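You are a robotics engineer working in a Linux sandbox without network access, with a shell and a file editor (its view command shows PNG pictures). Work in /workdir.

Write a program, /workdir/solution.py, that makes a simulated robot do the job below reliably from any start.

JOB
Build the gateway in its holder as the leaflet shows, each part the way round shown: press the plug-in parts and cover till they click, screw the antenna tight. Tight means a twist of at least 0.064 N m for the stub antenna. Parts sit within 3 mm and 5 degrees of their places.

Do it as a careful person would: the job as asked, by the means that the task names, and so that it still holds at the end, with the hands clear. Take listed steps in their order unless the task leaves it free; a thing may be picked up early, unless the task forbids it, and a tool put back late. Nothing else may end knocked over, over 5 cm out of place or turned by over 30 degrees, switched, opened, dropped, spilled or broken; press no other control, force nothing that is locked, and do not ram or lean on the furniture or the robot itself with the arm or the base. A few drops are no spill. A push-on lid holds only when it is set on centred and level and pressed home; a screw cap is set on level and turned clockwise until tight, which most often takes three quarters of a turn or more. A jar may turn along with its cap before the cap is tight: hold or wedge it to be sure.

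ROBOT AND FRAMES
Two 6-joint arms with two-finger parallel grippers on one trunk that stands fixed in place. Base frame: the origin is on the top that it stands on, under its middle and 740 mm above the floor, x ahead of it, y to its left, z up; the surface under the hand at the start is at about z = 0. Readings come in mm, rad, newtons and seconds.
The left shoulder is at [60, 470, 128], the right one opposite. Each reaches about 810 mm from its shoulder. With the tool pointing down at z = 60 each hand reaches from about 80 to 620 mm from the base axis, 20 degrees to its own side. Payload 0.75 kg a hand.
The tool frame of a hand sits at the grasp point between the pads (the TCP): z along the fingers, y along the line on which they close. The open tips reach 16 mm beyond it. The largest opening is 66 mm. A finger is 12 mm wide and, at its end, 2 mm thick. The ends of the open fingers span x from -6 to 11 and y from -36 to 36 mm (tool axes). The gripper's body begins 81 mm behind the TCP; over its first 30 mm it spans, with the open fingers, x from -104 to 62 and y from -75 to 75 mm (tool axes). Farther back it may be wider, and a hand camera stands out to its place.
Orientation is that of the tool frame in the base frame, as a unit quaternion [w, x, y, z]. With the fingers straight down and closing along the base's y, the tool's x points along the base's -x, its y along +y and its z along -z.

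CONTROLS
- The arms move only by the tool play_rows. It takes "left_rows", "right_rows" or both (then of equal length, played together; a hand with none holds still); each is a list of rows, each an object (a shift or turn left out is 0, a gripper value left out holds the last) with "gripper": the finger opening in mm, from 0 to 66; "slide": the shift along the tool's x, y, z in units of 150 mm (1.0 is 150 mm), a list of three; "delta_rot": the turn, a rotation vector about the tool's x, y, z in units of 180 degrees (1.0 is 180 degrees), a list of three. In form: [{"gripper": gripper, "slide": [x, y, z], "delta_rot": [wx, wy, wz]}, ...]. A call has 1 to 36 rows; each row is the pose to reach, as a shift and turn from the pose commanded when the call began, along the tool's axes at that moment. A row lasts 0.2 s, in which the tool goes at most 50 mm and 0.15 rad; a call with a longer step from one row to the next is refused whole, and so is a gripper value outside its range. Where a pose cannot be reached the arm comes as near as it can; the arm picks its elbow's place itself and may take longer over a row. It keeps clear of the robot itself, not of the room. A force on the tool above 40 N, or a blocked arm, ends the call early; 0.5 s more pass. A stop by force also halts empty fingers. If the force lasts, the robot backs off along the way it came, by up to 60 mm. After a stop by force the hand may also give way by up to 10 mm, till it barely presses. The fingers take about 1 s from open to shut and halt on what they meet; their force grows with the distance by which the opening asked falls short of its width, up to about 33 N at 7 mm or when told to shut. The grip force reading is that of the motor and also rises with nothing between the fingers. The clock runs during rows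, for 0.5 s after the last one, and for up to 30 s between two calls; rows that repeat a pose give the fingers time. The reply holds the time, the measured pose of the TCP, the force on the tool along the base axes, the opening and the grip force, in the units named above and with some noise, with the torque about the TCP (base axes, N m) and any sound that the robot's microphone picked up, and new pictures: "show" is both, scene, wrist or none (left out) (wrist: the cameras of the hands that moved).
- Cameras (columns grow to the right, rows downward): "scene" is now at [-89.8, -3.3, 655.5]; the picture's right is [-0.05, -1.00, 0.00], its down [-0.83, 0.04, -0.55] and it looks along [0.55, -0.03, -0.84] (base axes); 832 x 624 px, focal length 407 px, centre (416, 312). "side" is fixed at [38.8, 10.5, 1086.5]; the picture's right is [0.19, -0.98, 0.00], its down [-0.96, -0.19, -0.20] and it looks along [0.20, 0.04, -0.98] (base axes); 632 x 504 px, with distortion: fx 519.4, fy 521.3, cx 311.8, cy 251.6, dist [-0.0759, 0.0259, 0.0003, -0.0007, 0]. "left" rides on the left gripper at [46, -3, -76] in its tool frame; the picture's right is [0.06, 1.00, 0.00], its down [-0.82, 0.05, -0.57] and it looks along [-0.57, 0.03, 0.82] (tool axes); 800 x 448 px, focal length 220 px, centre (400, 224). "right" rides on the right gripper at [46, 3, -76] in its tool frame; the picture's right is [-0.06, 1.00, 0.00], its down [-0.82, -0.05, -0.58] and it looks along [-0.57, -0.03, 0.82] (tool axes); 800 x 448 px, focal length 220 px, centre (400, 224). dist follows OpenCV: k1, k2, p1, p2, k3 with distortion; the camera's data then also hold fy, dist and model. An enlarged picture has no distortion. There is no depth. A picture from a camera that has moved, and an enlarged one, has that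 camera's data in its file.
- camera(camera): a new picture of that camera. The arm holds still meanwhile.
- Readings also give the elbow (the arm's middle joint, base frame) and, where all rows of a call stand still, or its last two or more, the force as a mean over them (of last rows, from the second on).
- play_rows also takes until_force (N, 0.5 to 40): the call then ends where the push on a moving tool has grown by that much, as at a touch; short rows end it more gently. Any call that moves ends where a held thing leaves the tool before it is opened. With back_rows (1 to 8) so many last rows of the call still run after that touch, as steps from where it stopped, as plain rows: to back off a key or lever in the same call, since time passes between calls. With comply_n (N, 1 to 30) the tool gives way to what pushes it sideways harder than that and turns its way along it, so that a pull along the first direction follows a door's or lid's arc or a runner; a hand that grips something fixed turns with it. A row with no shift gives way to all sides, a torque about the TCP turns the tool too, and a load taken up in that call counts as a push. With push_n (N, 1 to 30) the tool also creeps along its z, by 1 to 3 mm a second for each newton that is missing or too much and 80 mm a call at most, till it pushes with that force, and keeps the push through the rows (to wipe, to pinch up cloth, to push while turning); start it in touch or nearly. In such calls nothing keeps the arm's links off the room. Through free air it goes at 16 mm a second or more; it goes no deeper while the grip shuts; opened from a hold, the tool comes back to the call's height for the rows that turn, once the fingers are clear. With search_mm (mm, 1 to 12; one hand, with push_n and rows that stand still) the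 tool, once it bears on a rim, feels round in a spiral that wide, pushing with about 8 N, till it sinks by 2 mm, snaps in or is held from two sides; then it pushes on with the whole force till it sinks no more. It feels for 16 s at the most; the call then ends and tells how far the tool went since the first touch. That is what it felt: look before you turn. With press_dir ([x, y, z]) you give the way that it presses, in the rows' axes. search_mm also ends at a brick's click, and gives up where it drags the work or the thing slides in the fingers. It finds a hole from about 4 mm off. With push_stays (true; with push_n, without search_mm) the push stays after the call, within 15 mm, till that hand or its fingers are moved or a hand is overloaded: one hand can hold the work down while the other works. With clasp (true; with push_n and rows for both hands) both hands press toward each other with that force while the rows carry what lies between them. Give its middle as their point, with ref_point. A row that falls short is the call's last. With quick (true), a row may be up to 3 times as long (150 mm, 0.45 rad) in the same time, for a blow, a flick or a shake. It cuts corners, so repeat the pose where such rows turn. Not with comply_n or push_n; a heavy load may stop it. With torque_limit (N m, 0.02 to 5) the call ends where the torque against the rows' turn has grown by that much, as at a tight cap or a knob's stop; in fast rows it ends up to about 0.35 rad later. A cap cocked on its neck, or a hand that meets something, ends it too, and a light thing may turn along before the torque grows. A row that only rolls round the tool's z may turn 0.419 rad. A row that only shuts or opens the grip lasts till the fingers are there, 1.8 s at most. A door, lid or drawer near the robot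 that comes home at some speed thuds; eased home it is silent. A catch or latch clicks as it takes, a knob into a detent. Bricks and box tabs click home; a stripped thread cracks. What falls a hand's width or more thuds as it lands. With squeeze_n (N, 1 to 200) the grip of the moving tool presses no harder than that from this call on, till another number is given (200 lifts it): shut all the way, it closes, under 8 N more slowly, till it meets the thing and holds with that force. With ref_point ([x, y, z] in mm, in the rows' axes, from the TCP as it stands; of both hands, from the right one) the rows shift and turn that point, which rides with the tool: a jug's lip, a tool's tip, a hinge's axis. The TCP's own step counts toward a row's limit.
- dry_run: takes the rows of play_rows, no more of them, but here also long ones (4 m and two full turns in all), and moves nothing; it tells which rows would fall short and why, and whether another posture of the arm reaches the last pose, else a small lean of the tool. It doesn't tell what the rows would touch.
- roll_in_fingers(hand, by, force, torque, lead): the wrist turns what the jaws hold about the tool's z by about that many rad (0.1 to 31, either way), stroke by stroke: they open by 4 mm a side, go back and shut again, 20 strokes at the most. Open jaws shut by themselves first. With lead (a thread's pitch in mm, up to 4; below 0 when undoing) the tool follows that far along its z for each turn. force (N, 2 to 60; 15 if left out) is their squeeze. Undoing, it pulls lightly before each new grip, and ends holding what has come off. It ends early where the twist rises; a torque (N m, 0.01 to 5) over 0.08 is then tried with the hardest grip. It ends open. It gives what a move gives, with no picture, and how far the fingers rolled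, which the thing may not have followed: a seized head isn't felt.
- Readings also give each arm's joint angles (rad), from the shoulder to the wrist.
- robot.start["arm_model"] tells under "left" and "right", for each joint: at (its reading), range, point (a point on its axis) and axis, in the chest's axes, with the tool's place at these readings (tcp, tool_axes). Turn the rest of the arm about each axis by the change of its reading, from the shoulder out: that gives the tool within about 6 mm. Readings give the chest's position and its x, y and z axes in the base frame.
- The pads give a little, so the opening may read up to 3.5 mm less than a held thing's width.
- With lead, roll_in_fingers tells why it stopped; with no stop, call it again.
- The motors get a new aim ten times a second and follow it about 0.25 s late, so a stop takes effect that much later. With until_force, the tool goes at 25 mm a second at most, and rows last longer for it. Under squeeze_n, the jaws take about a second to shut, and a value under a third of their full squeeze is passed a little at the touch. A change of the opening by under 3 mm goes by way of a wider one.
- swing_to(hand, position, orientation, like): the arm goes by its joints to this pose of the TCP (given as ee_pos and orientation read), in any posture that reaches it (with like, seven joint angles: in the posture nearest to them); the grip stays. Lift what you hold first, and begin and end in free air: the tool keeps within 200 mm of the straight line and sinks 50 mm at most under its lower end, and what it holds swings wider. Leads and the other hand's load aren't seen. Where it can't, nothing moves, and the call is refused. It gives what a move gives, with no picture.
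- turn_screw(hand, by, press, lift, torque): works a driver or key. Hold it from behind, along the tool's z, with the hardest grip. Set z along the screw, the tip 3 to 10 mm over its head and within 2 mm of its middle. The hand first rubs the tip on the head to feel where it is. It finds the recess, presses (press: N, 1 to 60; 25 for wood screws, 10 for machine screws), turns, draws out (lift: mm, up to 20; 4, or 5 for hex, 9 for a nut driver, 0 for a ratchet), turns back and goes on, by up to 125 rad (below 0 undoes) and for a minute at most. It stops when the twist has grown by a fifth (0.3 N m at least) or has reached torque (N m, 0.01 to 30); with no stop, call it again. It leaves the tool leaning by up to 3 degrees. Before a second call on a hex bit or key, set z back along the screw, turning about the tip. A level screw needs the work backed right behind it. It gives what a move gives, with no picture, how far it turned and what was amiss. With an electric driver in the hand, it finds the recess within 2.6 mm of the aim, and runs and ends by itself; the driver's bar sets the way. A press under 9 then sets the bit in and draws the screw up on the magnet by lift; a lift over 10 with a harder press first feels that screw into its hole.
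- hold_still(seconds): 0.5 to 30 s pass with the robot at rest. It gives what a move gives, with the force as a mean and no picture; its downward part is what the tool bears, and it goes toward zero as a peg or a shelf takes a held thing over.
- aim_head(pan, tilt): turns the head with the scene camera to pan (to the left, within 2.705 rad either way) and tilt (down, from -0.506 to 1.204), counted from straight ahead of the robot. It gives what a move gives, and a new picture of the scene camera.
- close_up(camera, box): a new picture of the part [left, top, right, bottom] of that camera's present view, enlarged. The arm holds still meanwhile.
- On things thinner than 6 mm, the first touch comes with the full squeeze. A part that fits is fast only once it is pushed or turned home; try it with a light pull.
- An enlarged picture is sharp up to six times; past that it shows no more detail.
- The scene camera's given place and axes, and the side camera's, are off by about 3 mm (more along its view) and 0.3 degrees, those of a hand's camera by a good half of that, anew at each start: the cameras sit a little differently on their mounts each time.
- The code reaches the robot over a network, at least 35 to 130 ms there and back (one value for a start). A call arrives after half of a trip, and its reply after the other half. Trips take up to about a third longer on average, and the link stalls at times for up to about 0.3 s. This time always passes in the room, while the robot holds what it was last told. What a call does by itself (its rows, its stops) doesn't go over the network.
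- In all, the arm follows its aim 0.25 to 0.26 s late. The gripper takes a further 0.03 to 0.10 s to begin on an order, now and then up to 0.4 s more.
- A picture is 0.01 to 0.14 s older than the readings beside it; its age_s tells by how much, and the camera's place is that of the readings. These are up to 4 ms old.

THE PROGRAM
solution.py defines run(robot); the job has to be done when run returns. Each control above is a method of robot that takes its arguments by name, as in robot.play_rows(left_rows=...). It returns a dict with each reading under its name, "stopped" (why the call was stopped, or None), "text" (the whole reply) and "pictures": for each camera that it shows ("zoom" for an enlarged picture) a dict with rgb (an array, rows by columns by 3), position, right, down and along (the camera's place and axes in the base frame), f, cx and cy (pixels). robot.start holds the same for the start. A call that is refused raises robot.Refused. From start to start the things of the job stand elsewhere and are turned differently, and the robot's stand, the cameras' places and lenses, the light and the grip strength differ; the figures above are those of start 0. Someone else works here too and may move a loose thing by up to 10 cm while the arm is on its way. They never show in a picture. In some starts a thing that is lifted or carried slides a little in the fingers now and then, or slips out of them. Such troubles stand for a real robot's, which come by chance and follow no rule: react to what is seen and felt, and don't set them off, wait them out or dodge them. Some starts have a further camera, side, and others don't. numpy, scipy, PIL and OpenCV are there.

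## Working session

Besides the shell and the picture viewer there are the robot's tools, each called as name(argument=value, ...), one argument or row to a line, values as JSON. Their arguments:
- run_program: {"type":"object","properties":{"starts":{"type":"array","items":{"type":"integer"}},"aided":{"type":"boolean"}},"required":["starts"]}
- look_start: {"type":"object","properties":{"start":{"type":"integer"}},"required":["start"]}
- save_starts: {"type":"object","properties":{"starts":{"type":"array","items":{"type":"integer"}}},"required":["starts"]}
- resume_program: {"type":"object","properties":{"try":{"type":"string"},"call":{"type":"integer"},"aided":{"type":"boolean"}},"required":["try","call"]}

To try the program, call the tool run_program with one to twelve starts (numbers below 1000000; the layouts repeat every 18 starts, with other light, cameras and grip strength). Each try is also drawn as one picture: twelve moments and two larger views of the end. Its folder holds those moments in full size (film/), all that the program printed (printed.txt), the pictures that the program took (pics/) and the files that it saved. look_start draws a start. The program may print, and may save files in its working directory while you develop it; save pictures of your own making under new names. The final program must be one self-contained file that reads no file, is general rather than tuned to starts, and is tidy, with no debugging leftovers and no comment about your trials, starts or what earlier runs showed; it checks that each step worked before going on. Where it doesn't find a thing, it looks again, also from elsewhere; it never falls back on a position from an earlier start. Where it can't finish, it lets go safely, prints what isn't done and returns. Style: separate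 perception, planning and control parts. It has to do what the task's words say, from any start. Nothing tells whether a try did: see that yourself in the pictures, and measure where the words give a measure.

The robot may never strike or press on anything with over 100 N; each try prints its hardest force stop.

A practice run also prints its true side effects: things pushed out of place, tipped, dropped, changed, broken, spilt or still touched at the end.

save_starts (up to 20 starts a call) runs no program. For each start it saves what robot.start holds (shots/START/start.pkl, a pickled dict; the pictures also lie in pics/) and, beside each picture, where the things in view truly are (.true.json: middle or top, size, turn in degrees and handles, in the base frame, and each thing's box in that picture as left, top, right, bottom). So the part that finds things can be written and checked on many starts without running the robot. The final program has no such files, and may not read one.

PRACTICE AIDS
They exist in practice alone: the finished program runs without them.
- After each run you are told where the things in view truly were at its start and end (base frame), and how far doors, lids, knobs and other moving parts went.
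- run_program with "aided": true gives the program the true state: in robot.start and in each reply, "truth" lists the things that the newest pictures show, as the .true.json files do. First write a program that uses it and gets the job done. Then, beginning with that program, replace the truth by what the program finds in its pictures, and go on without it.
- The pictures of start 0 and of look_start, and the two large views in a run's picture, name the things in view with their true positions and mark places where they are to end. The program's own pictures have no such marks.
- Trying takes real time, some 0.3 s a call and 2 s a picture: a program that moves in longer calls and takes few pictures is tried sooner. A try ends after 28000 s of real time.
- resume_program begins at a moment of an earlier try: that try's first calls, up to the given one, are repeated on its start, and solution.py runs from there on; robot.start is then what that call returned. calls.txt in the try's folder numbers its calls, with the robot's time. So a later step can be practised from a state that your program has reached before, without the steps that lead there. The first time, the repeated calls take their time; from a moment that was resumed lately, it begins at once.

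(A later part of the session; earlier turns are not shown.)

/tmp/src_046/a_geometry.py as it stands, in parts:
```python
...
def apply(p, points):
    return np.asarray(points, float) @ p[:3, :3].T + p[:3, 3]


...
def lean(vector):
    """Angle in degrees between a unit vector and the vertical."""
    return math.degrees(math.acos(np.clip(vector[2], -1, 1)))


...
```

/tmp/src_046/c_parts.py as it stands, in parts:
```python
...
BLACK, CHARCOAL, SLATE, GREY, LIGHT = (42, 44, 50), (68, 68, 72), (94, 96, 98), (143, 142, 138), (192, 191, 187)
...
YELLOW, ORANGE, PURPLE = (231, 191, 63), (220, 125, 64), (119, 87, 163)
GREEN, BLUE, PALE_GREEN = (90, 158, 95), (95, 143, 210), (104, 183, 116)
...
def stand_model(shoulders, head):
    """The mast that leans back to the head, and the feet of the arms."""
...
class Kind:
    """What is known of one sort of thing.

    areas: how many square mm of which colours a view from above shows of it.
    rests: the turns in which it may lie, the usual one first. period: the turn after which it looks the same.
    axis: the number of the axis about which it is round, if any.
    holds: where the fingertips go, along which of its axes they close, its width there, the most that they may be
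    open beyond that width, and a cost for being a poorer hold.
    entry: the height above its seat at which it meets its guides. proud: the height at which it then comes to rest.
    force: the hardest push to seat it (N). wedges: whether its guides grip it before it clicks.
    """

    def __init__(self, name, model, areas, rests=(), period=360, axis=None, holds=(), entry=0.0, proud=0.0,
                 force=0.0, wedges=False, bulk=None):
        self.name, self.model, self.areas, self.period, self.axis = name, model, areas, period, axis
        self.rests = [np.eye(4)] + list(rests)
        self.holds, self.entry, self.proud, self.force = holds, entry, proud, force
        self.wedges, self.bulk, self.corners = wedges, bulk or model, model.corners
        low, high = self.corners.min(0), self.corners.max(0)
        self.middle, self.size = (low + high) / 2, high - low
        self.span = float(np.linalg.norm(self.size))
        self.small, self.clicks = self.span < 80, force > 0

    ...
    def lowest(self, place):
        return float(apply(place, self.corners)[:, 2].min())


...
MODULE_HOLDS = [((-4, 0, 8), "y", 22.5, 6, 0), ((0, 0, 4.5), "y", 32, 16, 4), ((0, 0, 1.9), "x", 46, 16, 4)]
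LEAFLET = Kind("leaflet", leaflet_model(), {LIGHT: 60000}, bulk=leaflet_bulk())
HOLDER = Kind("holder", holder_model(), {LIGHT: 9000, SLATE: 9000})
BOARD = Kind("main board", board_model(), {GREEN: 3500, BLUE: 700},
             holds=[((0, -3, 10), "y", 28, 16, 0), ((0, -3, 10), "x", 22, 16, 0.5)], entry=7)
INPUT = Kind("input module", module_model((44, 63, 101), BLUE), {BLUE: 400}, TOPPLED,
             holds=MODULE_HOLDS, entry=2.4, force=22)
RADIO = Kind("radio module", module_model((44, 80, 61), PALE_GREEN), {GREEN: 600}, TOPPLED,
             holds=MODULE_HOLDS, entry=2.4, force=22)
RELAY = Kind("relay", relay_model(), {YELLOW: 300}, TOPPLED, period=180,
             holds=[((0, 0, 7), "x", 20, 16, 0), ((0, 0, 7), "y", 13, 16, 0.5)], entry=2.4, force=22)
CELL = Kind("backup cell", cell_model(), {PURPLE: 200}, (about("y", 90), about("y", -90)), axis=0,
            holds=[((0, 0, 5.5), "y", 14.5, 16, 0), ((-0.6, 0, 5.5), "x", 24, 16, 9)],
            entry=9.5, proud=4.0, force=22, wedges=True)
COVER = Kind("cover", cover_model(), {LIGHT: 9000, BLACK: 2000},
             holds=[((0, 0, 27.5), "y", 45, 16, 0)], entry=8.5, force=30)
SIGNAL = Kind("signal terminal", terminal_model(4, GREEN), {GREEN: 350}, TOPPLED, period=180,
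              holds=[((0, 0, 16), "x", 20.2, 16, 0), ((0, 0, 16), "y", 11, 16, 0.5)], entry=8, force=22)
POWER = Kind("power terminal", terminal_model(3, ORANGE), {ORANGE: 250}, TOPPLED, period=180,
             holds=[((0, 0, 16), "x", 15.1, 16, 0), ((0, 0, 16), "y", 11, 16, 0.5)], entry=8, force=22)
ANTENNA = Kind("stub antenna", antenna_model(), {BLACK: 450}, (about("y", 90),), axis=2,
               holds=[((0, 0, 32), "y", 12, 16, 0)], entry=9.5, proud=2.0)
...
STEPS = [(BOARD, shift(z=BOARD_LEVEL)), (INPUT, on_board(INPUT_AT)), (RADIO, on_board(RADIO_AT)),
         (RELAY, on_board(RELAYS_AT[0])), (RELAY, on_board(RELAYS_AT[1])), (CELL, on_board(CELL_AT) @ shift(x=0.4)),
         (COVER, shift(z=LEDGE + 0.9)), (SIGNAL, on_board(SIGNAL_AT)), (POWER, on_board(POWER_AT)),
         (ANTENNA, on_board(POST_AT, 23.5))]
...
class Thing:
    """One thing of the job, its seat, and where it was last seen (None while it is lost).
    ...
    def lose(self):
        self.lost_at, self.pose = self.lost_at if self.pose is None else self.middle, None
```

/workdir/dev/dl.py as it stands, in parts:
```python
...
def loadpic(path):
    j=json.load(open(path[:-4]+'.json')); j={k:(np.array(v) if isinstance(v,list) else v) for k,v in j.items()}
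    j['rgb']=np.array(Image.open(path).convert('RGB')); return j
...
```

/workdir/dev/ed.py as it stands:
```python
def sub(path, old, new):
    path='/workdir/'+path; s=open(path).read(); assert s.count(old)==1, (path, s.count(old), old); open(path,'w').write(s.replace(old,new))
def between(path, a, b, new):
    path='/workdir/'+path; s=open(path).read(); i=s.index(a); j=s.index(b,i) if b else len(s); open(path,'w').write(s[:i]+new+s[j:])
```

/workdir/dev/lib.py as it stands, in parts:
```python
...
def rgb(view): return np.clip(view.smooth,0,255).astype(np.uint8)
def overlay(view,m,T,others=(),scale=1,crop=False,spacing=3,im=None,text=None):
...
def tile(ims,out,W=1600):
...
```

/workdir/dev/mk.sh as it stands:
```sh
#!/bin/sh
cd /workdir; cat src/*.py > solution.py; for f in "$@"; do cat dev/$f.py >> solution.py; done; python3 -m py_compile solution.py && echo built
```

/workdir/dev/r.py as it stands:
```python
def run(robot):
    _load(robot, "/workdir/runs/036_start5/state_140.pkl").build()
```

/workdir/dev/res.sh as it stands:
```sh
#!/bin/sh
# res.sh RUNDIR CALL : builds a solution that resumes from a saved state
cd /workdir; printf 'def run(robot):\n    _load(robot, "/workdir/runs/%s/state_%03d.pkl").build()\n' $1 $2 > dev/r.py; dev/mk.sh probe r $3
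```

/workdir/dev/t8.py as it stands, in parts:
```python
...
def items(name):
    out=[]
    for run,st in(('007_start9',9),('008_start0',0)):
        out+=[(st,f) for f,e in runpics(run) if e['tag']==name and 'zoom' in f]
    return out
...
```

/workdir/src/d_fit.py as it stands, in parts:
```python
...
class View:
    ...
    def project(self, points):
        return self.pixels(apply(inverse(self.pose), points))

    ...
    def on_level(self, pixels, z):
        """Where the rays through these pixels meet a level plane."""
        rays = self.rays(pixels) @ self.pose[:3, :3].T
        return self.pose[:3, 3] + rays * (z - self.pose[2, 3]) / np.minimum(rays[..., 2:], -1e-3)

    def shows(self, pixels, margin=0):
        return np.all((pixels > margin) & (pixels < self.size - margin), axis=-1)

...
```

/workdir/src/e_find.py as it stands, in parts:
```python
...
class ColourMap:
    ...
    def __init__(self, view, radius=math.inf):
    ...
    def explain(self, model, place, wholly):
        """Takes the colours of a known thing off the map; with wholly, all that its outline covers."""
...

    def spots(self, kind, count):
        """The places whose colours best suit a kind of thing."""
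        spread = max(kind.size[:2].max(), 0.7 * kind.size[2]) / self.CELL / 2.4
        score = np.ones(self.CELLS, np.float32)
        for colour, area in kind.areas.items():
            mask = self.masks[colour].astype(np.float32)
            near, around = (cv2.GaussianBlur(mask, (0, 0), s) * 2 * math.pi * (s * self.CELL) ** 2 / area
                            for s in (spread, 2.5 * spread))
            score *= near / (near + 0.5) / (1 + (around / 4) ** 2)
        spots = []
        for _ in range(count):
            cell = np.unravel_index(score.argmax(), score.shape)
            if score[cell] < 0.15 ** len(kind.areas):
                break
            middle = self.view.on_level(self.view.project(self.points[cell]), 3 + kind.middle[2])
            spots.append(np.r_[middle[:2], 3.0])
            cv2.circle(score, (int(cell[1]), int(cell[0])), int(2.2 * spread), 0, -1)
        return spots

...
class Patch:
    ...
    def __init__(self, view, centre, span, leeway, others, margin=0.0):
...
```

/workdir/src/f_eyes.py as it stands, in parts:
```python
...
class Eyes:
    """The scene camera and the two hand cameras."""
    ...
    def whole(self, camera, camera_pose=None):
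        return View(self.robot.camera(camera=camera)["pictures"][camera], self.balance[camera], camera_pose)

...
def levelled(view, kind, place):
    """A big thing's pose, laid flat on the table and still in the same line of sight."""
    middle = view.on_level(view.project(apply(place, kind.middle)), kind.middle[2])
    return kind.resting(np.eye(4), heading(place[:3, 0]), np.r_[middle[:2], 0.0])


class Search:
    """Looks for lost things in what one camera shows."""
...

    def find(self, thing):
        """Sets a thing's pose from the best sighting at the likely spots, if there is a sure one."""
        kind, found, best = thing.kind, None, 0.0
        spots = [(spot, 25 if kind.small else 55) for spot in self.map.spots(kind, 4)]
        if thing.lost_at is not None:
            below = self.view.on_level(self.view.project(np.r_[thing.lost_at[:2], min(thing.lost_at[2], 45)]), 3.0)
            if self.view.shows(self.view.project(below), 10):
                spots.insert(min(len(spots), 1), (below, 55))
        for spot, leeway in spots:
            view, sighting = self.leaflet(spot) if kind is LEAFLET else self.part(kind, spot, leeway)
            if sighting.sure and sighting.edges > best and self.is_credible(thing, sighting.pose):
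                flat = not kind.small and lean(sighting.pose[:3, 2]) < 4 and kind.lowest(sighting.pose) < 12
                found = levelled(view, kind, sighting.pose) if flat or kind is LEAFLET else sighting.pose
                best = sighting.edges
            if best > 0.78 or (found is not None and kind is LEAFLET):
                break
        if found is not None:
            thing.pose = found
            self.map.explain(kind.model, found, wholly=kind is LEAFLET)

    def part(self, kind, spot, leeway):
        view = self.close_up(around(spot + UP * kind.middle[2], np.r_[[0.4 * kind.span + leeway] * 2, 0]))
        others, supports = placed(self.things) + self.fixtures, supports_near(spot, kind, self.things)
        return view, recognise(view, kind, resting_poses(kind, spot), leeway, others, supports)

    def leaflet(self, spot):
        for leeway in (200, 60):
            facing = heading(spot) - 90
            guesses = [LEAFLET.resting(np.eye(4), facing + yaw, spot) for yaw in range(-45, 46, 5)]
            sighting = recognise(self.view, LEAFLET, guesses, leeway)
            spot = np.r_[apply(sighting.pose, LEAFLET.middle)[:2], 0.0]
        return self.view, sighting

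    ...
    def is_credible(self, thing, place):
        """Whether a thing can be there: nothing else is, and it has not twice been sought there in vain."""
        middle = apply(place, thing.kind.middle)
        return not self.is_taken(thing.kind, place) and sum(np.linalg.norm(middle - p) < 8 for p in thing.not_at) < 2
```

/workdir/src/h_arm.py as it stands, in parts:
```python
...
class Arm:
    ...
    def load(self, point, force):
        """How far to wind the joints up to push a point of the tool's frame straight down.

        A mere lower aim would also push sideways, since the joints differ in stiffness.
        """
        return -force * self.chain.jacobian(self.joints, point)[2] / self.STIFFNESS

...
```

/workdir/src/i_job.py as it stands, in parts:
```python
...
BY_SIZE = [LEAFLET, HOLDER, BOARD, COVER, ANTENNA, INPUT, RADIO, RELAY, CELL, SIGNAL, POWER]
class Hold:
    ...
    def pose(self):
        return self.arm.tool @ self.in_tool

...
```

View /workdir/view/a.png

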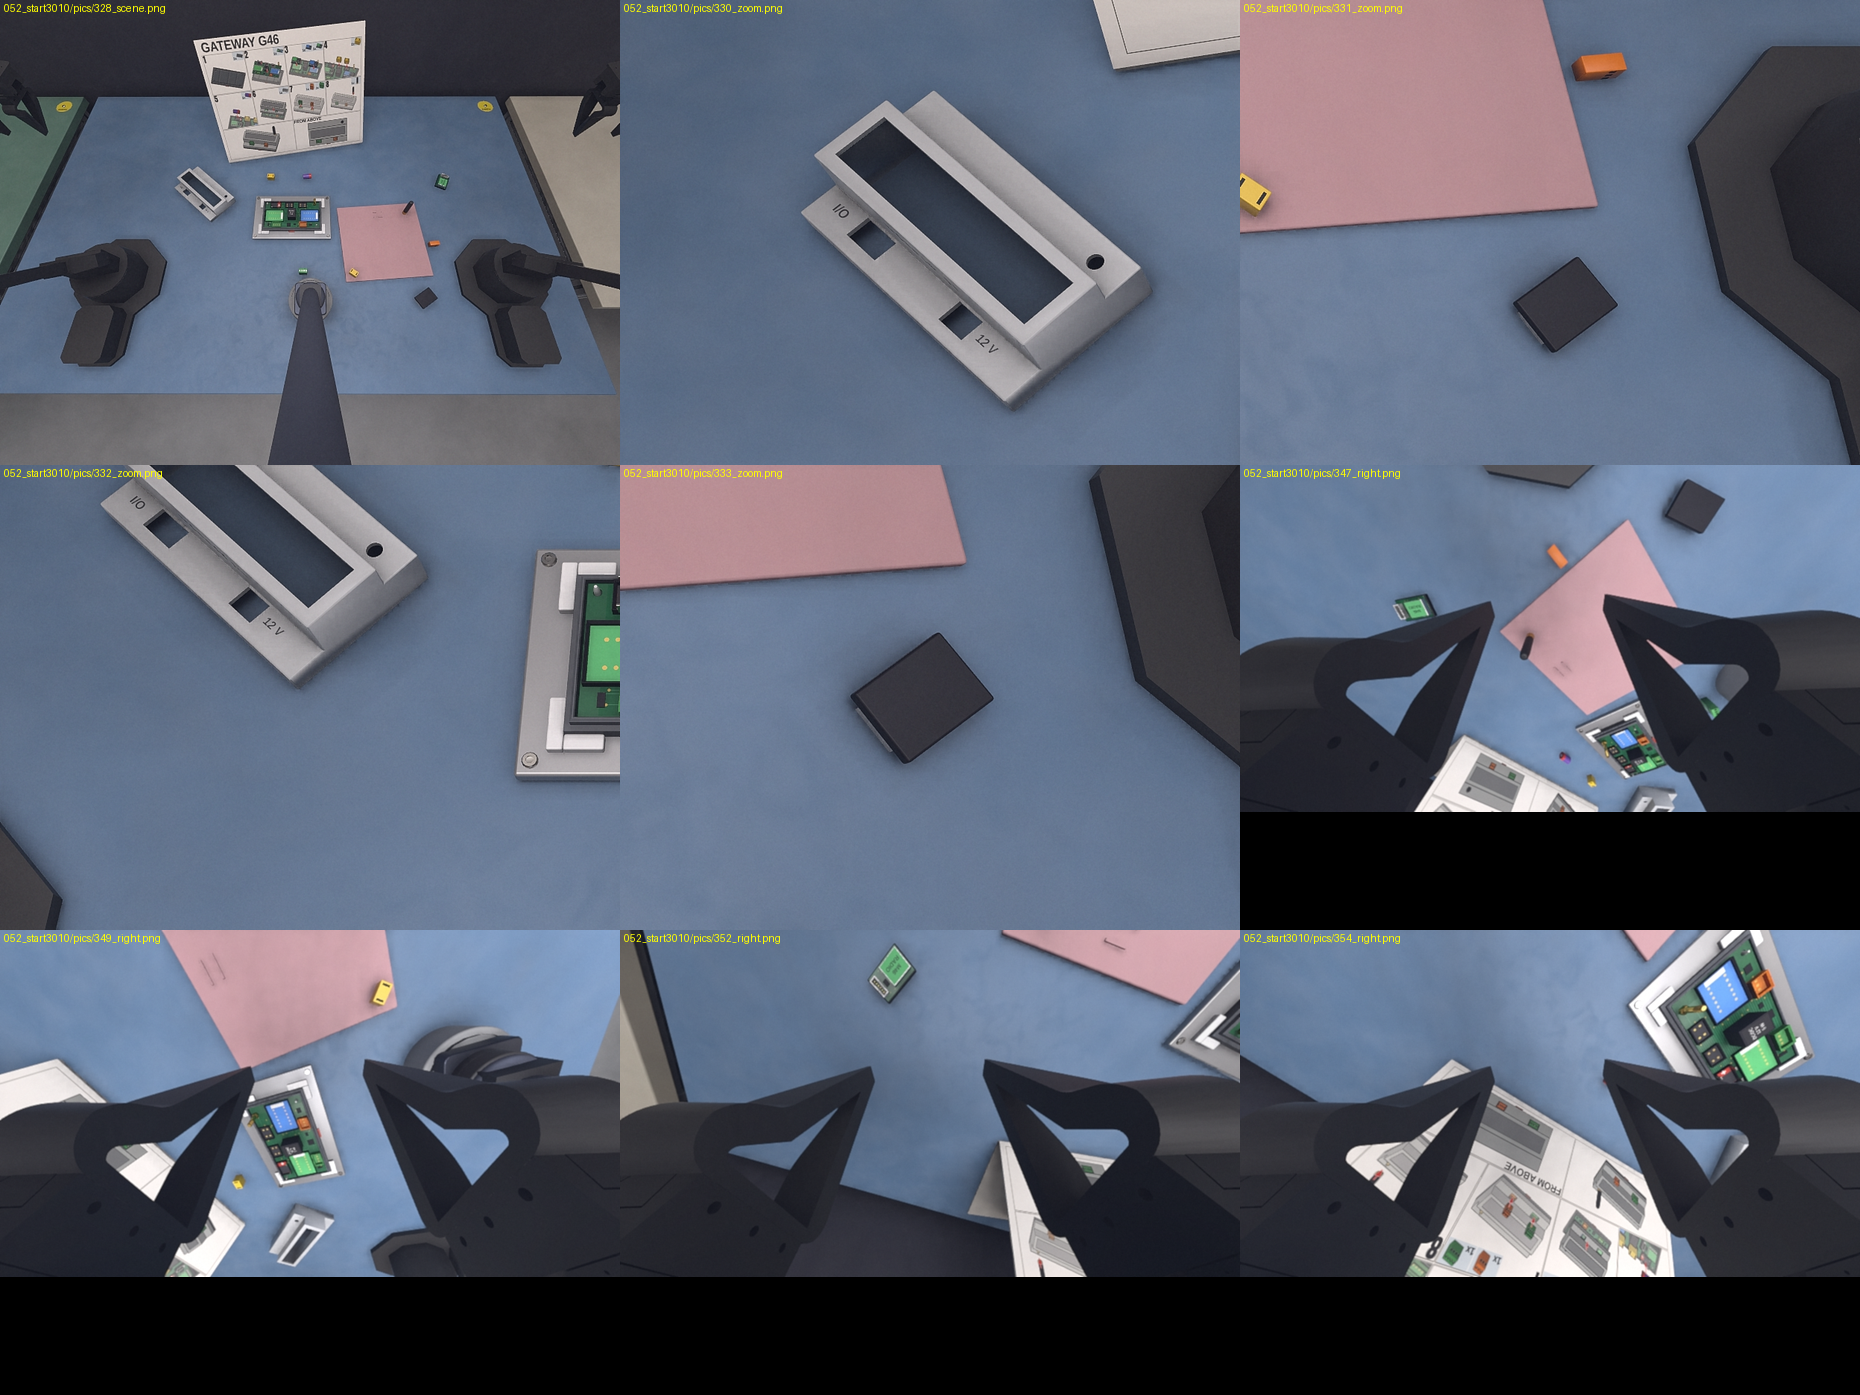

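```bash
cd /workdir; cat dev/h1.py; cat dev/lib.py | head -60; cat dev/b1.py | head -50; sed -n 1,120p src/d_fit.py
```

```text
from lib import *
import sys
d='/workdir/runs/'+sys.argv[1]
files=sorted(glob.glob(d+'/pics/*.png'),key=lambda f:int(f.split('/')[-1].split('_')[0]))
P0={n:loadpic(d+'/pics/000_%s.png'%n) for n in ('scene','left','right')}
sc=[f for f in files if 'scene' in f][1]
Z=[loadpic(f) for f in files[files.index(sc)+1:files.index(sc)+25] if 'zoom' in f]
F=loadpic(sc); Z=[z for z in Z if np.linalg.norm(z['position']-F['position'])<5]
class Fake:
    start={'pictures':P0}
    def camera(s,camera): return {'pictures':{'scene':F}}
    def close_up(s,camera,box):
        c=np.array([box[0]+box[2],box[1]+box[3]])/2; k=832/(box[2]-box[0])
        def dist(z):
            kk=z['f']/F['f']; cz=(np.array([416,312])-(z['cx'],z['cy']))/kk+(416,312); return np.linalg.norm(cz-c)*kk+300*abs(np.log(kk/k))
        z=min(Z,key=dist)
        if dist(z)<200: return {'pictures':{'zoom':z}}
        print('   (made-up zoom)')
        z=dict(F); z['rgb']=cv2.resize(F['rgb'][box[1]:box[3],box[0]:box[2]],(832,624),interpolation=cv2.INTER_CUBIC); z['f']=F['f']*k; z['cx']=(416-box[0])*k; z['cy']=(312-box[1])*k
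        return {'pictures':{'zoom':z}}
eyes=Eyes(Fake()); print(eyes.balance)
old=Search.part; ims=[]
def part(s,kind,spot,leeway):
    v,g=old(s,kind,spot,leeway); print(kind.name,spot.round(),'edges %.2f fill %.2f'%(g.edges,g.fill),apply(g.pose,kind.middle).round()); ims.append(cv2.resize(overlay(v,kind.model,g.pose),(400,300))); return v,g
Search.part=part
V=eyes.whole('scene')
things=[Thing(k) for k in (LEAFLET,HOLDER,BOARD,COVER,ANTENNA,INPUT,RADIO,RELAY,RELAY,CELL,SIGNAL,POWER)]
stand=stand_model([(60,470,128),(60,-470,128)],V.pose[:3,3])
S=Search(V,lambda p:eyes.close_up('scene',p),things,[(stand,np.eye(4))])
for th in things:
    S.find(th)
    if th.pose is None: print(th.kind.name,'MISSING')
tile([cv2.resize(rgb(V),(400,300))]+ims,'/workdir/view/a.png')
for t in truth(int(sys.argv[1].split('start')[1])): print(t['name'],t['centre'],t['yaw'],t['tilt'])
import sys; sys.path.insert(0,'/workdir/dev')
from dl import *
import time
for f in sorted(glob.glob('/workdir/src/*.py')): exec(compile(open(f).read(),f,'exec'))
KINDS={'gateway leaflet':LEAFLET,'gateway housing':HOLDER,'main board':BOARD,'gateway cover':COVER,'radio module':RADIO,'input module':INPUT,'relay':RELAY,'backup cell':CELL,'signal terminal':SIGNAL,'power terminal':POWER,'stub antenna':ANTENNA}
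def rgb(view): return np.clip(view.smooth,0,255).astype(np.uint8)
def overlay(view,m,T,others=(),scale=1,crop=False,spacing=3,im=None,text=None):
    e=Edges(view,m,T,others,spacing); im=rgb(view) if im is None else im
    if scale!=1: im=cv2.resize(im,None,fx=scale,fy=scale,interpolation=cv2.INTER_CUBIC)
    if len(e.points)==0: return im
    u=view.project(apply(T,e.points)); f,s=e.search(T,3); r,_=e.misfit(T,f)
    for a,ss,rr in zip(u,s,r):
        cv2.circle(im,tuple(np.round((a*scale-.5)*16).astype(int)),8,(0,255,255) if ss>.15 and abs(rr)<1.5 else (255,0,255),-1,cv2.LINE_AA,4)
    if crop:
        lo=np.maximum((u.min(0)-15)*scale,0).astype(int); hi=((u.max(0)+15)*scale).astype(int); im=im[lo[1]:hi[1],lo[0]:hi[0]].copy()
    if text: cv2.putText(im,text,(2,11),0,.4,(255,255,255),1,cv2.LINE_AA)
    return im
def tile(ims,out,W=1600):
    rows=[];cur=[];w=0
    for im in ims:
        if w+im.shape[1]>W and cur: rows.append(cur);cur=[];w=0
        cur.append(im); w+=im.shape[1]
    rows.append(cur); H=sum(max(i.shape[0] for i in r) for r in rows)
    S=np.zeros((H,max(sum(i.shape[1] for i in r) for r in rows),3),np.uint8); y=0
    for r in rows:
        x=0
        for im in r: S[y:y+im.shape[0],x:x+im.shape[1]]=im; x+=im.shape[1]
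        y+=max(i.shape[0] for i in r)
    Image.fromarray(S).save(out)
from rp import *
import sys
def strength_variant(mode):
    src=open('/workdir/src/d_fit.py').read()
    if mode=='sqrt': src=src.replace("slope = profile[:, 3:-1] - profile[:, 1:-3]","level = 23 * np.sqrt(profile + 4)\n        slope = level[:, 3:-1] - level[:, 1:-3]")
    if mode=='sqrt10': src=src.replace("slope = profile[:, 3:-1] - profile[:, 1:-3]","level = 23 * np.sqrt(profile + 4)\n        slope = level[:, 3:-1] - level[:, 1:-3]").replace('14 ** 2','10 ** 2')
    if mode=='t9': src=src.replace('14 ** 2','9 ** 2')
    exec(src,globals())
def recs3(d):
    R=pickle.load(open(d+'/rec.pkl','rb'))
    files=sorted((f for f in glob.glob(d+'/pics/*.png') if not f.split('/')[-1].startswith('000')),key=lambda f:int(f.split('/')[-1].split('_')[0]))
    def cost(k):
        try: return sum(np.linalg.norm(json.load(open(files[k+r['pic']-1][:-4]+'.json'))['position']-r['cam'][:3,3]) for r in R[:12])
        except IndexError: return 1e9
    files=files[min(range(3),key=cost):]
    return [Rec(d.split('/')[-1],r,files) for r in R if r['pic']<=len(files)]
if __name__=='__main__':
  R=[r for r in recs3('/workdir/runs/031_start1') if r.n>=106]+[r for r in recs3('/workdir/runs/031_start3') if 10<=r.n<=111]
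  print(len(R), max(np.linalg.norm(json.load(open(r.file[:-4]+'.json'))['position']-r.cam[:3,3]) for r in R))
  for mode in ('now','sqrt','sqrt10','t9'):
    strength_variant(mode); S={}
    for r in R:
        v=r.view
        if r.name=='fixed':
            load=[(BY[r.hold[0]].screen,r.tool@r.hold[1])] if r.hold else []
            f=Fit(r.assembly(BY[r.hold[0]] if r.hold else None),[(v,r.fingers+load)],r.pose,stiffness(2,.7),(7,4,3)); key='fixed'
            g=Fit(r.assembly(BY[r.hold[0]] if r.hold else None),[(v,r.fingers+load)],shift(20,17,0)@r.pose@about('z',8),stiffness(2,.7),(7,4,3))
        elif r.name[:4] in('held','agai'):
            f=Fit(r.kind.model,[(v,r.fingers)],r.pose,stiffness(3,4),(7,4,3),spacing=4.); key=r.kind.name
            g=Fit(r.kind.model,[(v,r.fingers)],shift(9,7,0)@r.pose@about('z',35),stiffness(3,4),(14,8,5,3),spacing=4.)
        else: continue
        S.setdefault(key,[]).append((f.score,g.score))
    print(mode,' | '.join('%s %.2f/%.2f (%.2f/%.2f)'%(k[:6],np.mean(np.array(v)[:,0]),np.min(np.array(v)[:,0]),np.mean(np.array(v)[:,1]),np.max(np.array(v)[:,1])) for k,v in S.items()))
# ======================================================================================
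# Perception: pictures, and fitting models to them
# ======================================================================================


def tones(colours):
    """Two hue coordinates and a lightly weighted brightness, which change little with the light."""
    logs = np.log(np.asarray(colours, np.float32) + 14)
    red, green, blue = logs[..., 0], logs[..., 1], logs[..., 2]
    return np.stack([red - green, (red + green) / 2 - blue, (red + green + blue) / 6], axis=-1)


def having_hue(pixels, colour, tolerance):
    close = np.linalg.norm((tones(pixels) - tones(colour))[:, :2], axis=1) < tolerance
    return pixels[close & (pixels.max(1) > 70)]


def white_balance(picture):
    """Gains for red, green and blue that give the table in front of the robot its usual colour in a picture."""
    pixels = np.asarray(picture["rgb"], np.float32)[::4, ::4]
    spots = View(picture).on_level(np.moveaxis(np.indices(pixels.shape[:2])[::-1], 0, -1) * 4, 0.0)
    pixels, table = pixels[np.all(np.abs(spots[..., :2] - (230, 0)) < (270, 480), axis=-1)], np.array(TABLE, float)
    for tolerance in (0.28, 0.18, 0.12):
        alike = having_hue(pixels, table, tolerance)
        if len(alike) > 200:
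            table = np.median(alike, axis=0)
    return TABLE / table


class View:
    """A picture, evened out in colour and exposure, and its camera's pose (x right, y down, z ahead)."""

    def __init__(self, picture, balance=1.0, camera_pose=None):
        rgb = np.asarray(picture["rgb"], np.float32) * np.asarray(balance, np.float32)
        pixels = rgb[::6, ::6].reshape(-1, 3)
        levels = np.concatenate([having_hue(pixels, colour, 0.16).mean(1) / np.mean(colour) for colour in (TABLE, MAT)])
        exposure = np.median(levels) if len(levels) > 0.15 * len(pixels) else pixels.mean() / 105
        exposure = np.float32(np.clip(exposure, 0.6, 1.6))
        self.smooth, self.brightest = cv2.GaussianBlur(rgb / exposure, (0, 0), 0.9), 255 * balance / exposure
        self.focal, self.middle = float(picture["f"]), np.array([picture["cx"], picture["cy"]], float)
        self.size = np.array(rgb.shape[1::-1])
        axes = np.array([picture["right"], picture["down"], picture["along"]], float).T
        told = pose(Rotation.from_matrix(axes).as_matrix(), picture["position"])
        self.pose = told if camera_pose is None else camera_pose

    def pixels(self, local):
        return local[..., :2] / np.maximum(local[..., 2:], 1.0) * self.focal + self.middle

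    def project(self, points):
        return self.pixels(apply(inverse(self.pose), points))

    def rays(self, pixels):
        """Directions in the camera's frame, one unit deep."""
        flat = (np.asarray(pixels, float) - self.middle) / self.focal
        return np.concatenate([flat, np.ones_like(flat[..., :1])], axis=-1)

    def on_level(self, pixels, z):
        """Where the rays through these pixels meet a level plane."""
        rays = self.rays(pixels) @ self.pose[:3, :3].T
        return self.pose[:3, 3] + rays * (z - self.pose[2, 3]) / np.minimum(rays[..., 2:], -1e-3)

    def shows(self, pixels, margin=0):
        return np.all((pixels > margin) & (pixels < self.size - margin), axis=-1)

    def sample(self, pixels):
        grid = (pixels - 0.5).astype(np.float32)
        return cv2.remap(self.smooth, grid[..., 0], grid[..., 1], cv2.INTER_LINEAR, borderMode=cv2.BORDER_REPLICATE)


class Hits:
    """What the rays through some pixels meet first among things, given as (model, pose) pairs."""

    def __init__(self, view, things, pixels, up=UP):
        count = len(pixels)
        self.depth = np.full(count, np.inf)
        self.thing, self.solid = np.full(count, -1), np.full(count, -1)
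        self.colour, self.normal = np.full((count, 3), np.nan), np.zeros((count, 3))
        rays = view.rays(pixels)
        for number, (model, place) in enumerate(things):
            local = inverse(view.pose) @ place
            eye = inverse(local)[:3, 3]
            directions = rays @ local[:3, :3]
            for index, solid in enumerate(model.solids):
                corners = apply(local, solid.corners)
                if corners[:, 2].max() < 1:
                    continue
                chosen = np.arange(count)
                if corners[:, 2].min() > 1:
                    outline = view.pixels(corners)
                    low, high = outline.min(0), outline.max(0)
                    chosen = np.flatnonzero((pixels[:, 0] >= low[0]) & (pixels[:, 0] <= high[0])
                                            & (pixels[:, 1] >= low[1]) & (pixels[:, 1] <= high[1]))
                if not len(chosen):
                    continue
                slope = directions[chosen] @ solid.normals.T + 1e-12
                reach = (solid.offsets - solid.normals @ eye) / slope
                entries = np.where(slope < 0, reach, -np.inf)
                face, entry = entries.argmax(1), entries.max(1)
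                hit = (entry < np.where(slope > 0, reach, np.inf).min(1)) & (entry > 0) & (entry < self.depth[chosen])
                chosen = chosen[hit]
                self.depth[chosen], self.thing[chosen], self.solid[chosen] = entry[hit], number, index
                self.normal[chosen] = solid.normals[face[hit]] @ place[:3, :3].T
                self.colour[chosen] = np.nan if solid.colour is None else solid.colour
        self.colour = np.minimum(self.colour * (0.62 + 0.38 * np.clip(self.normal @ up, 0, 1))[:, None], view.brightest)


class Edges:
    """Points on the edges of a model that a view should show, with the colours on their two sides."""

    def __init__(self, view, model, place, others=(), spacing=7.0, up=UP):
        self.view = view
        local = inverse(view.pose) @ place
        ends = np.concatenate([solid.edges for solid in model.solids])
        owner = np.concatenate([np.full(len(solid.edges), i) for i, solid in enumerate(model.solids)])
        trust = np.array([solid.trust for solid in model.solids])[owner]
        flat = view.pixels(apply(local, ends))
        lengths = np.minimum(np.linalg.norm(flat[:, 1] - flat[:, 0], axis=1), 2000)
        counts = np.where((lengths > 1.2) & (trust > 0), np.ceil(lengths / spacing), 0).astype(int)
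        edge = np.repeat(np.arange(len(ends)), counts)
        share = (np.arange(len(edge)) - np.repeat(np.cumsum(counts) - counts, counts) + 0.5) / counts[edge]
```

```bash
cd /workdir; cat > dev/h7.py <<'EOF'
# h7.py RUN SCENEPIC STATE PARTINDEX x,y,z : replay the search for one lost part
from lib import *
import sys,pickle
d='/workdir/runs/'+sys.argv[1]
files=sorted(glob.glob(d+'/pics/*.png'),key=lambda f:int(f.split('/')[-1].split('_')[0]))
P0={n:loadpic(d+'/pics/000_%s.png'%n) for n in ('scene','left','right')}
sc=d+'/pics/%s_scene.png'%sys.argv[2]
Z=[loadpic(f) for f in files[files.index(sc)+1:files.index(sc)+25] if 'zoom' in f]
F=loadpic(sc); Z=[z for z in Z if np.linalg.norm(z['position']-F['position'])<5]
class Fake:
    start={'pictures':P0}
    def camera(s,camera): return {'pictures':{'scene':F}}
    def close_up(s,camera,box):
        c=np.array([box[0]+box[2],box[1]+box[3]])/2; k=832/(box[2]-box[0])
        def dist(z):
            kk=z['f']/F['f']; cz=(np.array([416,312])-(z['cx'],z['cy']))/kk+(416,312); return np.linalg.norm(cz-c)*kk+300*abs(np.log(kk/k))
        z=min(Z,key=dist)
        if dist(z)<200: return {'pictures':{'zoom':z}}
        print('   (made-up zoom)')
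        z=dict(F); z['rgb']=cv2.resize(F['rgb'][box[1]:box[3],box[0]:box[2]],(832,624),interpolation=cv2.INTER_CUBIC); z['f']=F['f']*k; z['cx']=(416-box[0])*k; z['cy']=(312-box[1])*k
        return {'pictures':{'zoom':z}}
eyes=Eyes(Fake())
old=Search.part; ims=[]
def part(s,kind,spot,leeway):
    v,g=old(s,kind,spot,leeway); print(kind.name,spot.round(),leeway,'edges %.2f fill %.2f'%(g.edges,g.fill),apply(g.pose,kind.middle).round(),'lean %.0f'%lean(g.pose[:3,2])); ims.append(cv2.resize(overlay(v,kind.model,g.pose),(400,300))); return v,g
Search.part=part
V=eyes.whole('scene')
st=pickle.load(open(d+'/state_%s.pkl'%sys.argv[3],'rb'))
things=[Thing(LEAFLET),Thing(HOLDER)]+[Thing(k,s) for k,s in STEPS]
for t,(p,f) in zip(things,st['things']):
    t.pose,t.fitted=p,f
    if t.seat is not None and not f: t.lose()
things[2+int(sys.argv[4])].lost_at=np.array(sys.argv[5].split(','),float)
stand=stand_model([(60,470,128),(60,-470,128)],V.pose[:3,3])
S=Search(V,lambda p:eyes.close_up('scene',p),things,[(stand,np.eye(4))])
for th in sorted((t for t in things if t.pose is None),key=lambda t:BY_SIZE.index(t.kind)):
    S.find(th)
    if th.pose is None: print(th.kind.name,'MISSING')
tile([cv2.resize(rgb(V),(400,300))]+ims,'/workdir/view/a.png')
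EOF
cd dev; python3 h7.py 052_start3010 328 667 1 -14,-327,74
```

```text
cover [326. 332.   3.] 55 edges 0.76 fill 0.45 [301. 303.  19.] lean 0
cover [311. 311.   3.] 55 edges 0.76 fill 0.45 [301. 303.  19.] lean 0
cover [  57. -261.    3.] 55 edges 0.04 fill -0.30 [  34. -310.   24.] lean 3
cover [210. 247.   3.] 55 edges 0.74 fill 0.36 [302. 304.  17.] lean 1
stub antenna [   6. -270.    3.] 25 edges 0.35 fill 0.44 [  -5. -272.   30.] lean 60
stub antenna [ 261. -275.    3.] 55 edges 0.96 fill 0.60 [ 245. -263.   32.] lean 0
input module [  -8. -350.    3.] 55 edges 0.17 fill 0.00 [  49. -391.   10.] lean 113
input module MISSING
radio module [ 346. -388.    3.] 25 edges 0.77 fill 0.57 [ 347. -388.    8.] lean 1
radio module [ 351. -391.    3.] 55 edges 0.78 fill 0.57 [ 347. -388.    8.] lean 1
relay [361. 116.   3.] 25 edges 0.92 fill 0.59 [361. 117.   8.] lean 0
relay [  70. -110.    3.] 25 edges 0.95 fill 0.74 [  70. -109.   10.] lean 0
backup cell [362.  12.   3.] 25 edges 0.92 fill 0.76 [362.  10.  10.] lean 1
signal terminal [72. 20.  3.] 25 edges 0.82 fill 0.54 [72. 18. 15.] lean 1
power terminal [ 148. -321.    3.] 25 edges 0.88 fill 0.62 [ 148. -323.   11.] lean 90
```

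```bash
cd /workdir; python3 - <<'EOF'
import sys; sys.path.insert(0,'/workdir/dev')
from ed import *
c='/workdir/src/c_parts.py'
sub(c,"    areas: how many square mm of which colours a view from above shows of it.\n","    looks: how many square mm of which colours a view from above shows of it, as a rule and if it has turned over.\n")
sub(c,"def __init__(self, name, model, areas, rests=()","def __init__(self, name, model, looks, rests=()")
sub(c,"self.name, self.model, self.areas, self.period, self.axis = name, model, areas, period, axis","self.name, self.model, self.looks, self.period, self.axis = name, model, looks, period, axis")
s=open(c).read()
import re
for old,new in (("{LIGHT: 60000}","[{LIGHT: 60000}]"),("{LIGHT: 9000, SLATE: 9000}","[{LIGHT: 9000, SLATE: 9000}]"),("{GREEN: 3500, BLUE: 700}","[{GREEN: 3500, BLUE: 700}]"),
  ("{BLUE: 400}","[{BLUE: 400}, {BLACK: 900}]"),("{GREEN: 600}","[{GREEN: 600}, {BLACK: 900}]"),("{YELLOW: 300}","[{YELLOW: 300}]"),("{PURPLE: 200}","[{PURPLE: 200}]"),
  ("{LIGHT: 9000, BLACK: 2000}","[{LIGHT: 9000, BLACK: 2000}]"),("{GREEN: 350}","[{GREEN: 350}]"),("{ORANGE: 250}","[{ORANGE: 250}]"),("{BLACK: 450}","[{BLACK: 450}]")):
    assert s.count(old)==1,old
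    s=s.replace(old,new)
open(c,'w').write(s)
e='/workdir/src/e_find.py'
sub(e,'''    def spots(self, kind, count):
        """The places whose colours best suit a kind of thing."""''','''    def spots(self, kind, areas, count):
        """The places whose colours best suit one look of a kind of thing."""''')
sub(e,"for colour, area in kind.areas.items():","for colour, area in areas.items():")
sub(e,"0.15 ** len(kind.areas)","0.15 ** len(areas)")
f='/workdir/src/f_eyes.py'
between(f,"    def find(self, thing):","    def part(self, kind, spot, leeway):",'''    def find(self, thing):
        """Sets a thing's pose if it is seen where the colours suit it, or where it was lost."""
        kind = thing.kind
        for areas in kind.looks:
            spots = [(spot, 25 if kind.small else 55) for spot in self.map.spots(kind, areas, 4)]
            if thing.lost_at is not None and areas is kind.looks[0]:
                below = self.view.on_level(self.view.project(np.r_[thing.lost_at[:2], min(thing.lost_at[2], 45)]), 3.0)
                if self.view.shows(self.view.project(below), 10):
                    spots.insert(min(len(spots), 1), (below, 55))
            thing.pose = self.best_at(thing, spots)
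            if thing.pose is not None:
                self.map.explain(kind.model, thing.pose, wholly=kind is LEAFLET)
                return

    def best_at(self, thing, spots):
        """A thing's pose from the best sighting at some spots, if there is a sure one."""
        kind, found, best = thing.kind, None, 0.0
        for spot, leeway in spots:
            view, sighting = self.leaflet(spot) if kind is LEAFLET else self.part(kind, spot, leeway)
            if sighting.sure and sighting.edges > best and self.is_credible(thing, sighting.pose):
                flat = not kind.small and lean(sighting.pose[:3, 2]) < 4 and kind.lowest(sighting.pose) < 12
                found = levelled(view, kind, sighting.pose) if flat or kind is LEAFLET else sighting.pose
                best = sighting.edges
            if best > 0.78 or (found is not None and kind is LEAFLET):
                break
        return found

''')
EOF
grep -n "def find" -A32 src/f_eyes.py | tail -42; cd dev; python3 h7.py 052_start3010 328 667 1 -14,-327,74 | grep input
```

```text
56-        fit = best_fit(view, kind, tippings(view, kind, sighting.pose), others, stiffness(8, 6))
57-        edges = max(sighting.edges, fit.score)
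58-        return kind.tidied(fit.pose) if edges > 0.55 and sighting.fill > (0.12 if edges < 0.72 else 0.0) else None
59-
60-    def again(self, arm, kind, place, others=()):
61-        """The fit of a thing that a hand's camera saw a moment ago."""
62-        view, fingers = self.from_hand(arm, apply(place, around(kind.middle, kind.size / 2 + 7)))
63-        return best_fit(view, kind, tippings(view, kind, place), fingers + list(others), stiffness(3, 3), place)
--
127:    def find(self, thing):
128-        """Sets a thing's pose from the best sighting at the likely spots, if there is a sure one."""
129-        kind, found, best = thing.kind, None, 0.0
130-        spots = [(spot, 25 if kind.small else 55) for spot in self.map.spots(kind, 4)]
131-        if thing.lost_at is not None:
132-            below = self.view.on_level(self.view.project(np.r_[thing.lost_at[:2], min(thing.lost_at[2], 45)]), 3.0)
133-            if self.view.shows(self.view.project(below), 10):
134-                spots.insert(min(len(spots), 1), (below, 55))
135-        for spot, leeway in spots:
136-            view, sighting = self.leaflet(spot) if kind is LEAFLET else self.part(kind, spot, leeway)
137-            if sighting.sure and sighting.edges > best and self.is_credible(thing, sighting.pose):
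138-                flat = not kind.small and lean(sighting.pose[:3, 2]) < 4 and kind.lowest(sighting.pose) < 12
139-                found = levelled(view, kind, sighting.pose) if flat or kind is LEAFLET else sighting.pose
140-                best = sighting.edges
141-            if best > 0.78 or (found is not None and kind is LEAFLET):
142-                break
143-        if found is not None:
144-            thing.pose = found
145-            self.map.explain(kind.model, found, wholly=kind is LEAFLET)
146-
147-    def part(self, kind, spot, leeway):
148-        view = self.close_up(around(spot + UP * kind.middle[2], np.r_[[0.4 * kind.span + leeway] * 2, 0]))
149-        others, supports = placed(self.things) + self.fixtures, supports_near(spot, kind, self.things)
150-        return view, recognise(view, kind, resting_poses(kind, spot), leeway, others, supports)
151-
152-    def leaflet(self, spot):
153-        for leeway in (200, 60):
154-            facing = heading(spot) - 90
155-            guesses = [LEAFLET.resting(np.eye(4), facing + yaw, spot) for yaw in range(-45, 46, 5)]
156-            sighting = recognise(self.view, LEAFLET, guesses, leeway)
157-            spot = np.r_[apply(sighting.pose, LEAFLET.middle)[:2], 0.0]
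158-        return self.view, sighting
159-
input module [  -8. -350.    3.] 55 edges 0.17 fill 0.00 [  49. -391.   10.] lean 113
input module MISSINGTraceback (most recent call last):
  File "<stdin>", line 4, in <module>
  File "/workdir/dev/ed.py", line 2, in sub
    path='/workdir/'+path; s=open(path).read(); assert s.count(old)==1, (path, s.count(old), old); open(path,'w').write(s.replace(old,new))
                             ~~~~^^^^^^
FileNotFoundError: [Errno 2] No such file or directory: '/workdir//workdir/src/c_parts.py'
```

```bash
cd /workdir; cp -r src dev/src_v1; cat dev/ed.py; python3 - <<'EOF'
import sys; sys.path.insert(0,'/workdir/dev')
from ed import *
c='src/c_parts.py'
sub(c,"    areas: how many square mm of which colours a view from above shows of it.\n","    looks: how many square mm of which colours a view from above shows of it, as a rule and if it has turned over.\n")
sub(c,"def __init__(self, name, model, areas, rests=()","def __init__(self, name, model, looks, rests=()")
sub(c,"self.name, self.model, self.areas, self.period, self.axis = name, model, areas, period, axis","self.name, self.model, self.looks, self.period, self.axis = name, model, looks, period, axis")
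for old,new in (("{LIGHT: 60000}","[{LIGHT: 60000}]"),("{LIGHT: 9000, SLATE: 9000}","[{LIGHT: 9000, SLATE: 9000}]"),("{GREEN: 3500, BLUE: 700}","[{GREEN: 3500, BLUE: 700}]"),
  ("{BLUE: 400}","[{BLUE: 400}, {BLACK: 900}]"),("{GREEN: 600}","[{GREEN: 600}, {BLACK: 900}]"),("{YELLOW: 300}","[{YELLOW: 300}]"),("{PURPLE: 200}","[{PURPLE: 200}]"),
  ("{LIGHT: 9000, BLACK: 2000}","[{LIGHT: 9000, BLACK: 2000}]"),("{GREEN: 350}","[{GREEN: 350}]"),("{ORANGE: 250}","[{ORANGE: 250}]"),("{BLACK: 450}","[{BLACK: 450}]")):
    sub(c,old,new)
e='src/e_find.py'
sub(e,'''    def spots(self, kind, count):
        """The places whose colours best suit a kind of thing."""''','''    def spots(self, kind, areas, count):
        """The places whose colours best suit one look of a kind of thing."""''')
sub(e,"for colour, area in kind.areas.items():","for colour, area in areas.items():")
sub(e,"0.15 ** len(kind.areas)","0.15 ** len(areas)")
f='src/f_eyes.py'
s=open(f).read(); a=s.index("    def find(self, thing):"); b=s.index("    def part(self, kind, spot, leeway):")
open(f,'w').write(s[:a]+'''    def find(self, thing):
        """Sets a thing's pose if it is seen where the colours suit it, or where it was lost."""
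        kind = thing.kind
        for areas in kind.looks:
            spots = [(spot, 25 if kind.small else 55) for spot in self.map.spots(kind, areas, 4)]
            if thing.lost_at is not None and areas is kind.looks[0]:
                below = self.view.on_level(self.view.project(np.r_[thing.lost_at[:2], min(thing.lost_at[2], 45)]), 3.0)
                if self.view.shows(self.view.project(below), 10):
                    spots.insert(min(len(spots), 1), (below, 55))
            thing.pose = self.best_at(thing, spots)
            if thing.pose is not None:
                self.map.explain(kind.model, thing.pose, wholly=kind is LEAFLET)
                return

    def best_at(self, thing, spots):
        """A thing's pose from the best sighting at some spots, if there is a sure one."""
        kind, found, best = thing.kind, None, 0.0
        for spot, leeway in spots:
            view, sighting = self.leaflet(spot) if kind is LEAFLET else self.part(kind, spot, leeway)
            if sighting.sure and sighting.edges > best and self.is_credible(thing, sighting.pose):
                flat = not kind.small and lean(sighting.pose[:3, 2]) < 4 and kind.lowest(sighting.pose) < 12
                found = levelled(view, kind, sighting.pose) if flat or kind is LEAFLET else sighting.pose
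                best = sighting.edges
            if best > 0.78 or (found is not None and kind is LEAFLET):
                break
        return found

'''+s[b:])
EOF
cd dev; python3 h7.py 052_start3010 328 667 1 -14,-327,74 | grep input; ls ../runs/052_start3010/state*
```

```text
def sub(path, old, new):
    path='/workdir/'+path; s=open(path).read(); assert s.count(old)==1, (path, s.count(old), old); open(path,'w').write(s.replace(old,new))
def between(path, a, b, new):
    path='/workdir/'+path; s=open(path).read(); i=s.index(a); j=s.index(b,i) if b else len(s); open(path,'w').write(s[:i]+new+s[j:])
input module [  -8. -350.    3.] 55 edges 0.17 fill 0.00 [  49. -391.   10.] lean 113
input module [   8. -278.    3.] 25 edges 0.99 fill 0.54 [   9. -279.    7.] lean 179
../runs/052_start3010/state_023.pkl
../runs/052_start3010/state_110.pkl
../runs/052_start3010/state_197.pkl
../runs/052_start3010/state_228.pkl
../runs/052_start3010/state_341.pkl
../runs/052_start3010/state_381.pkl
../runs/052_start3010/state_421.pkl
../runs/052_start3010/state_463.pkl
../runs/052_start3010/state_505.pkl
../runs/052_start3010/state_547.pkl
../runs/052_start3010/state_587.pkl
../runs/052_start3010/state_627.pkl
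../runs/052_start3010/state_667.pkl
../runs/052_start3010/state_707.pkl
../runs/052_start3010/state_747.pkl
../runs/052_start3010/state_787.pkl
```

```bash
cd /workdir; dev/res.sh 052_start3010 341
```

```text
built
```

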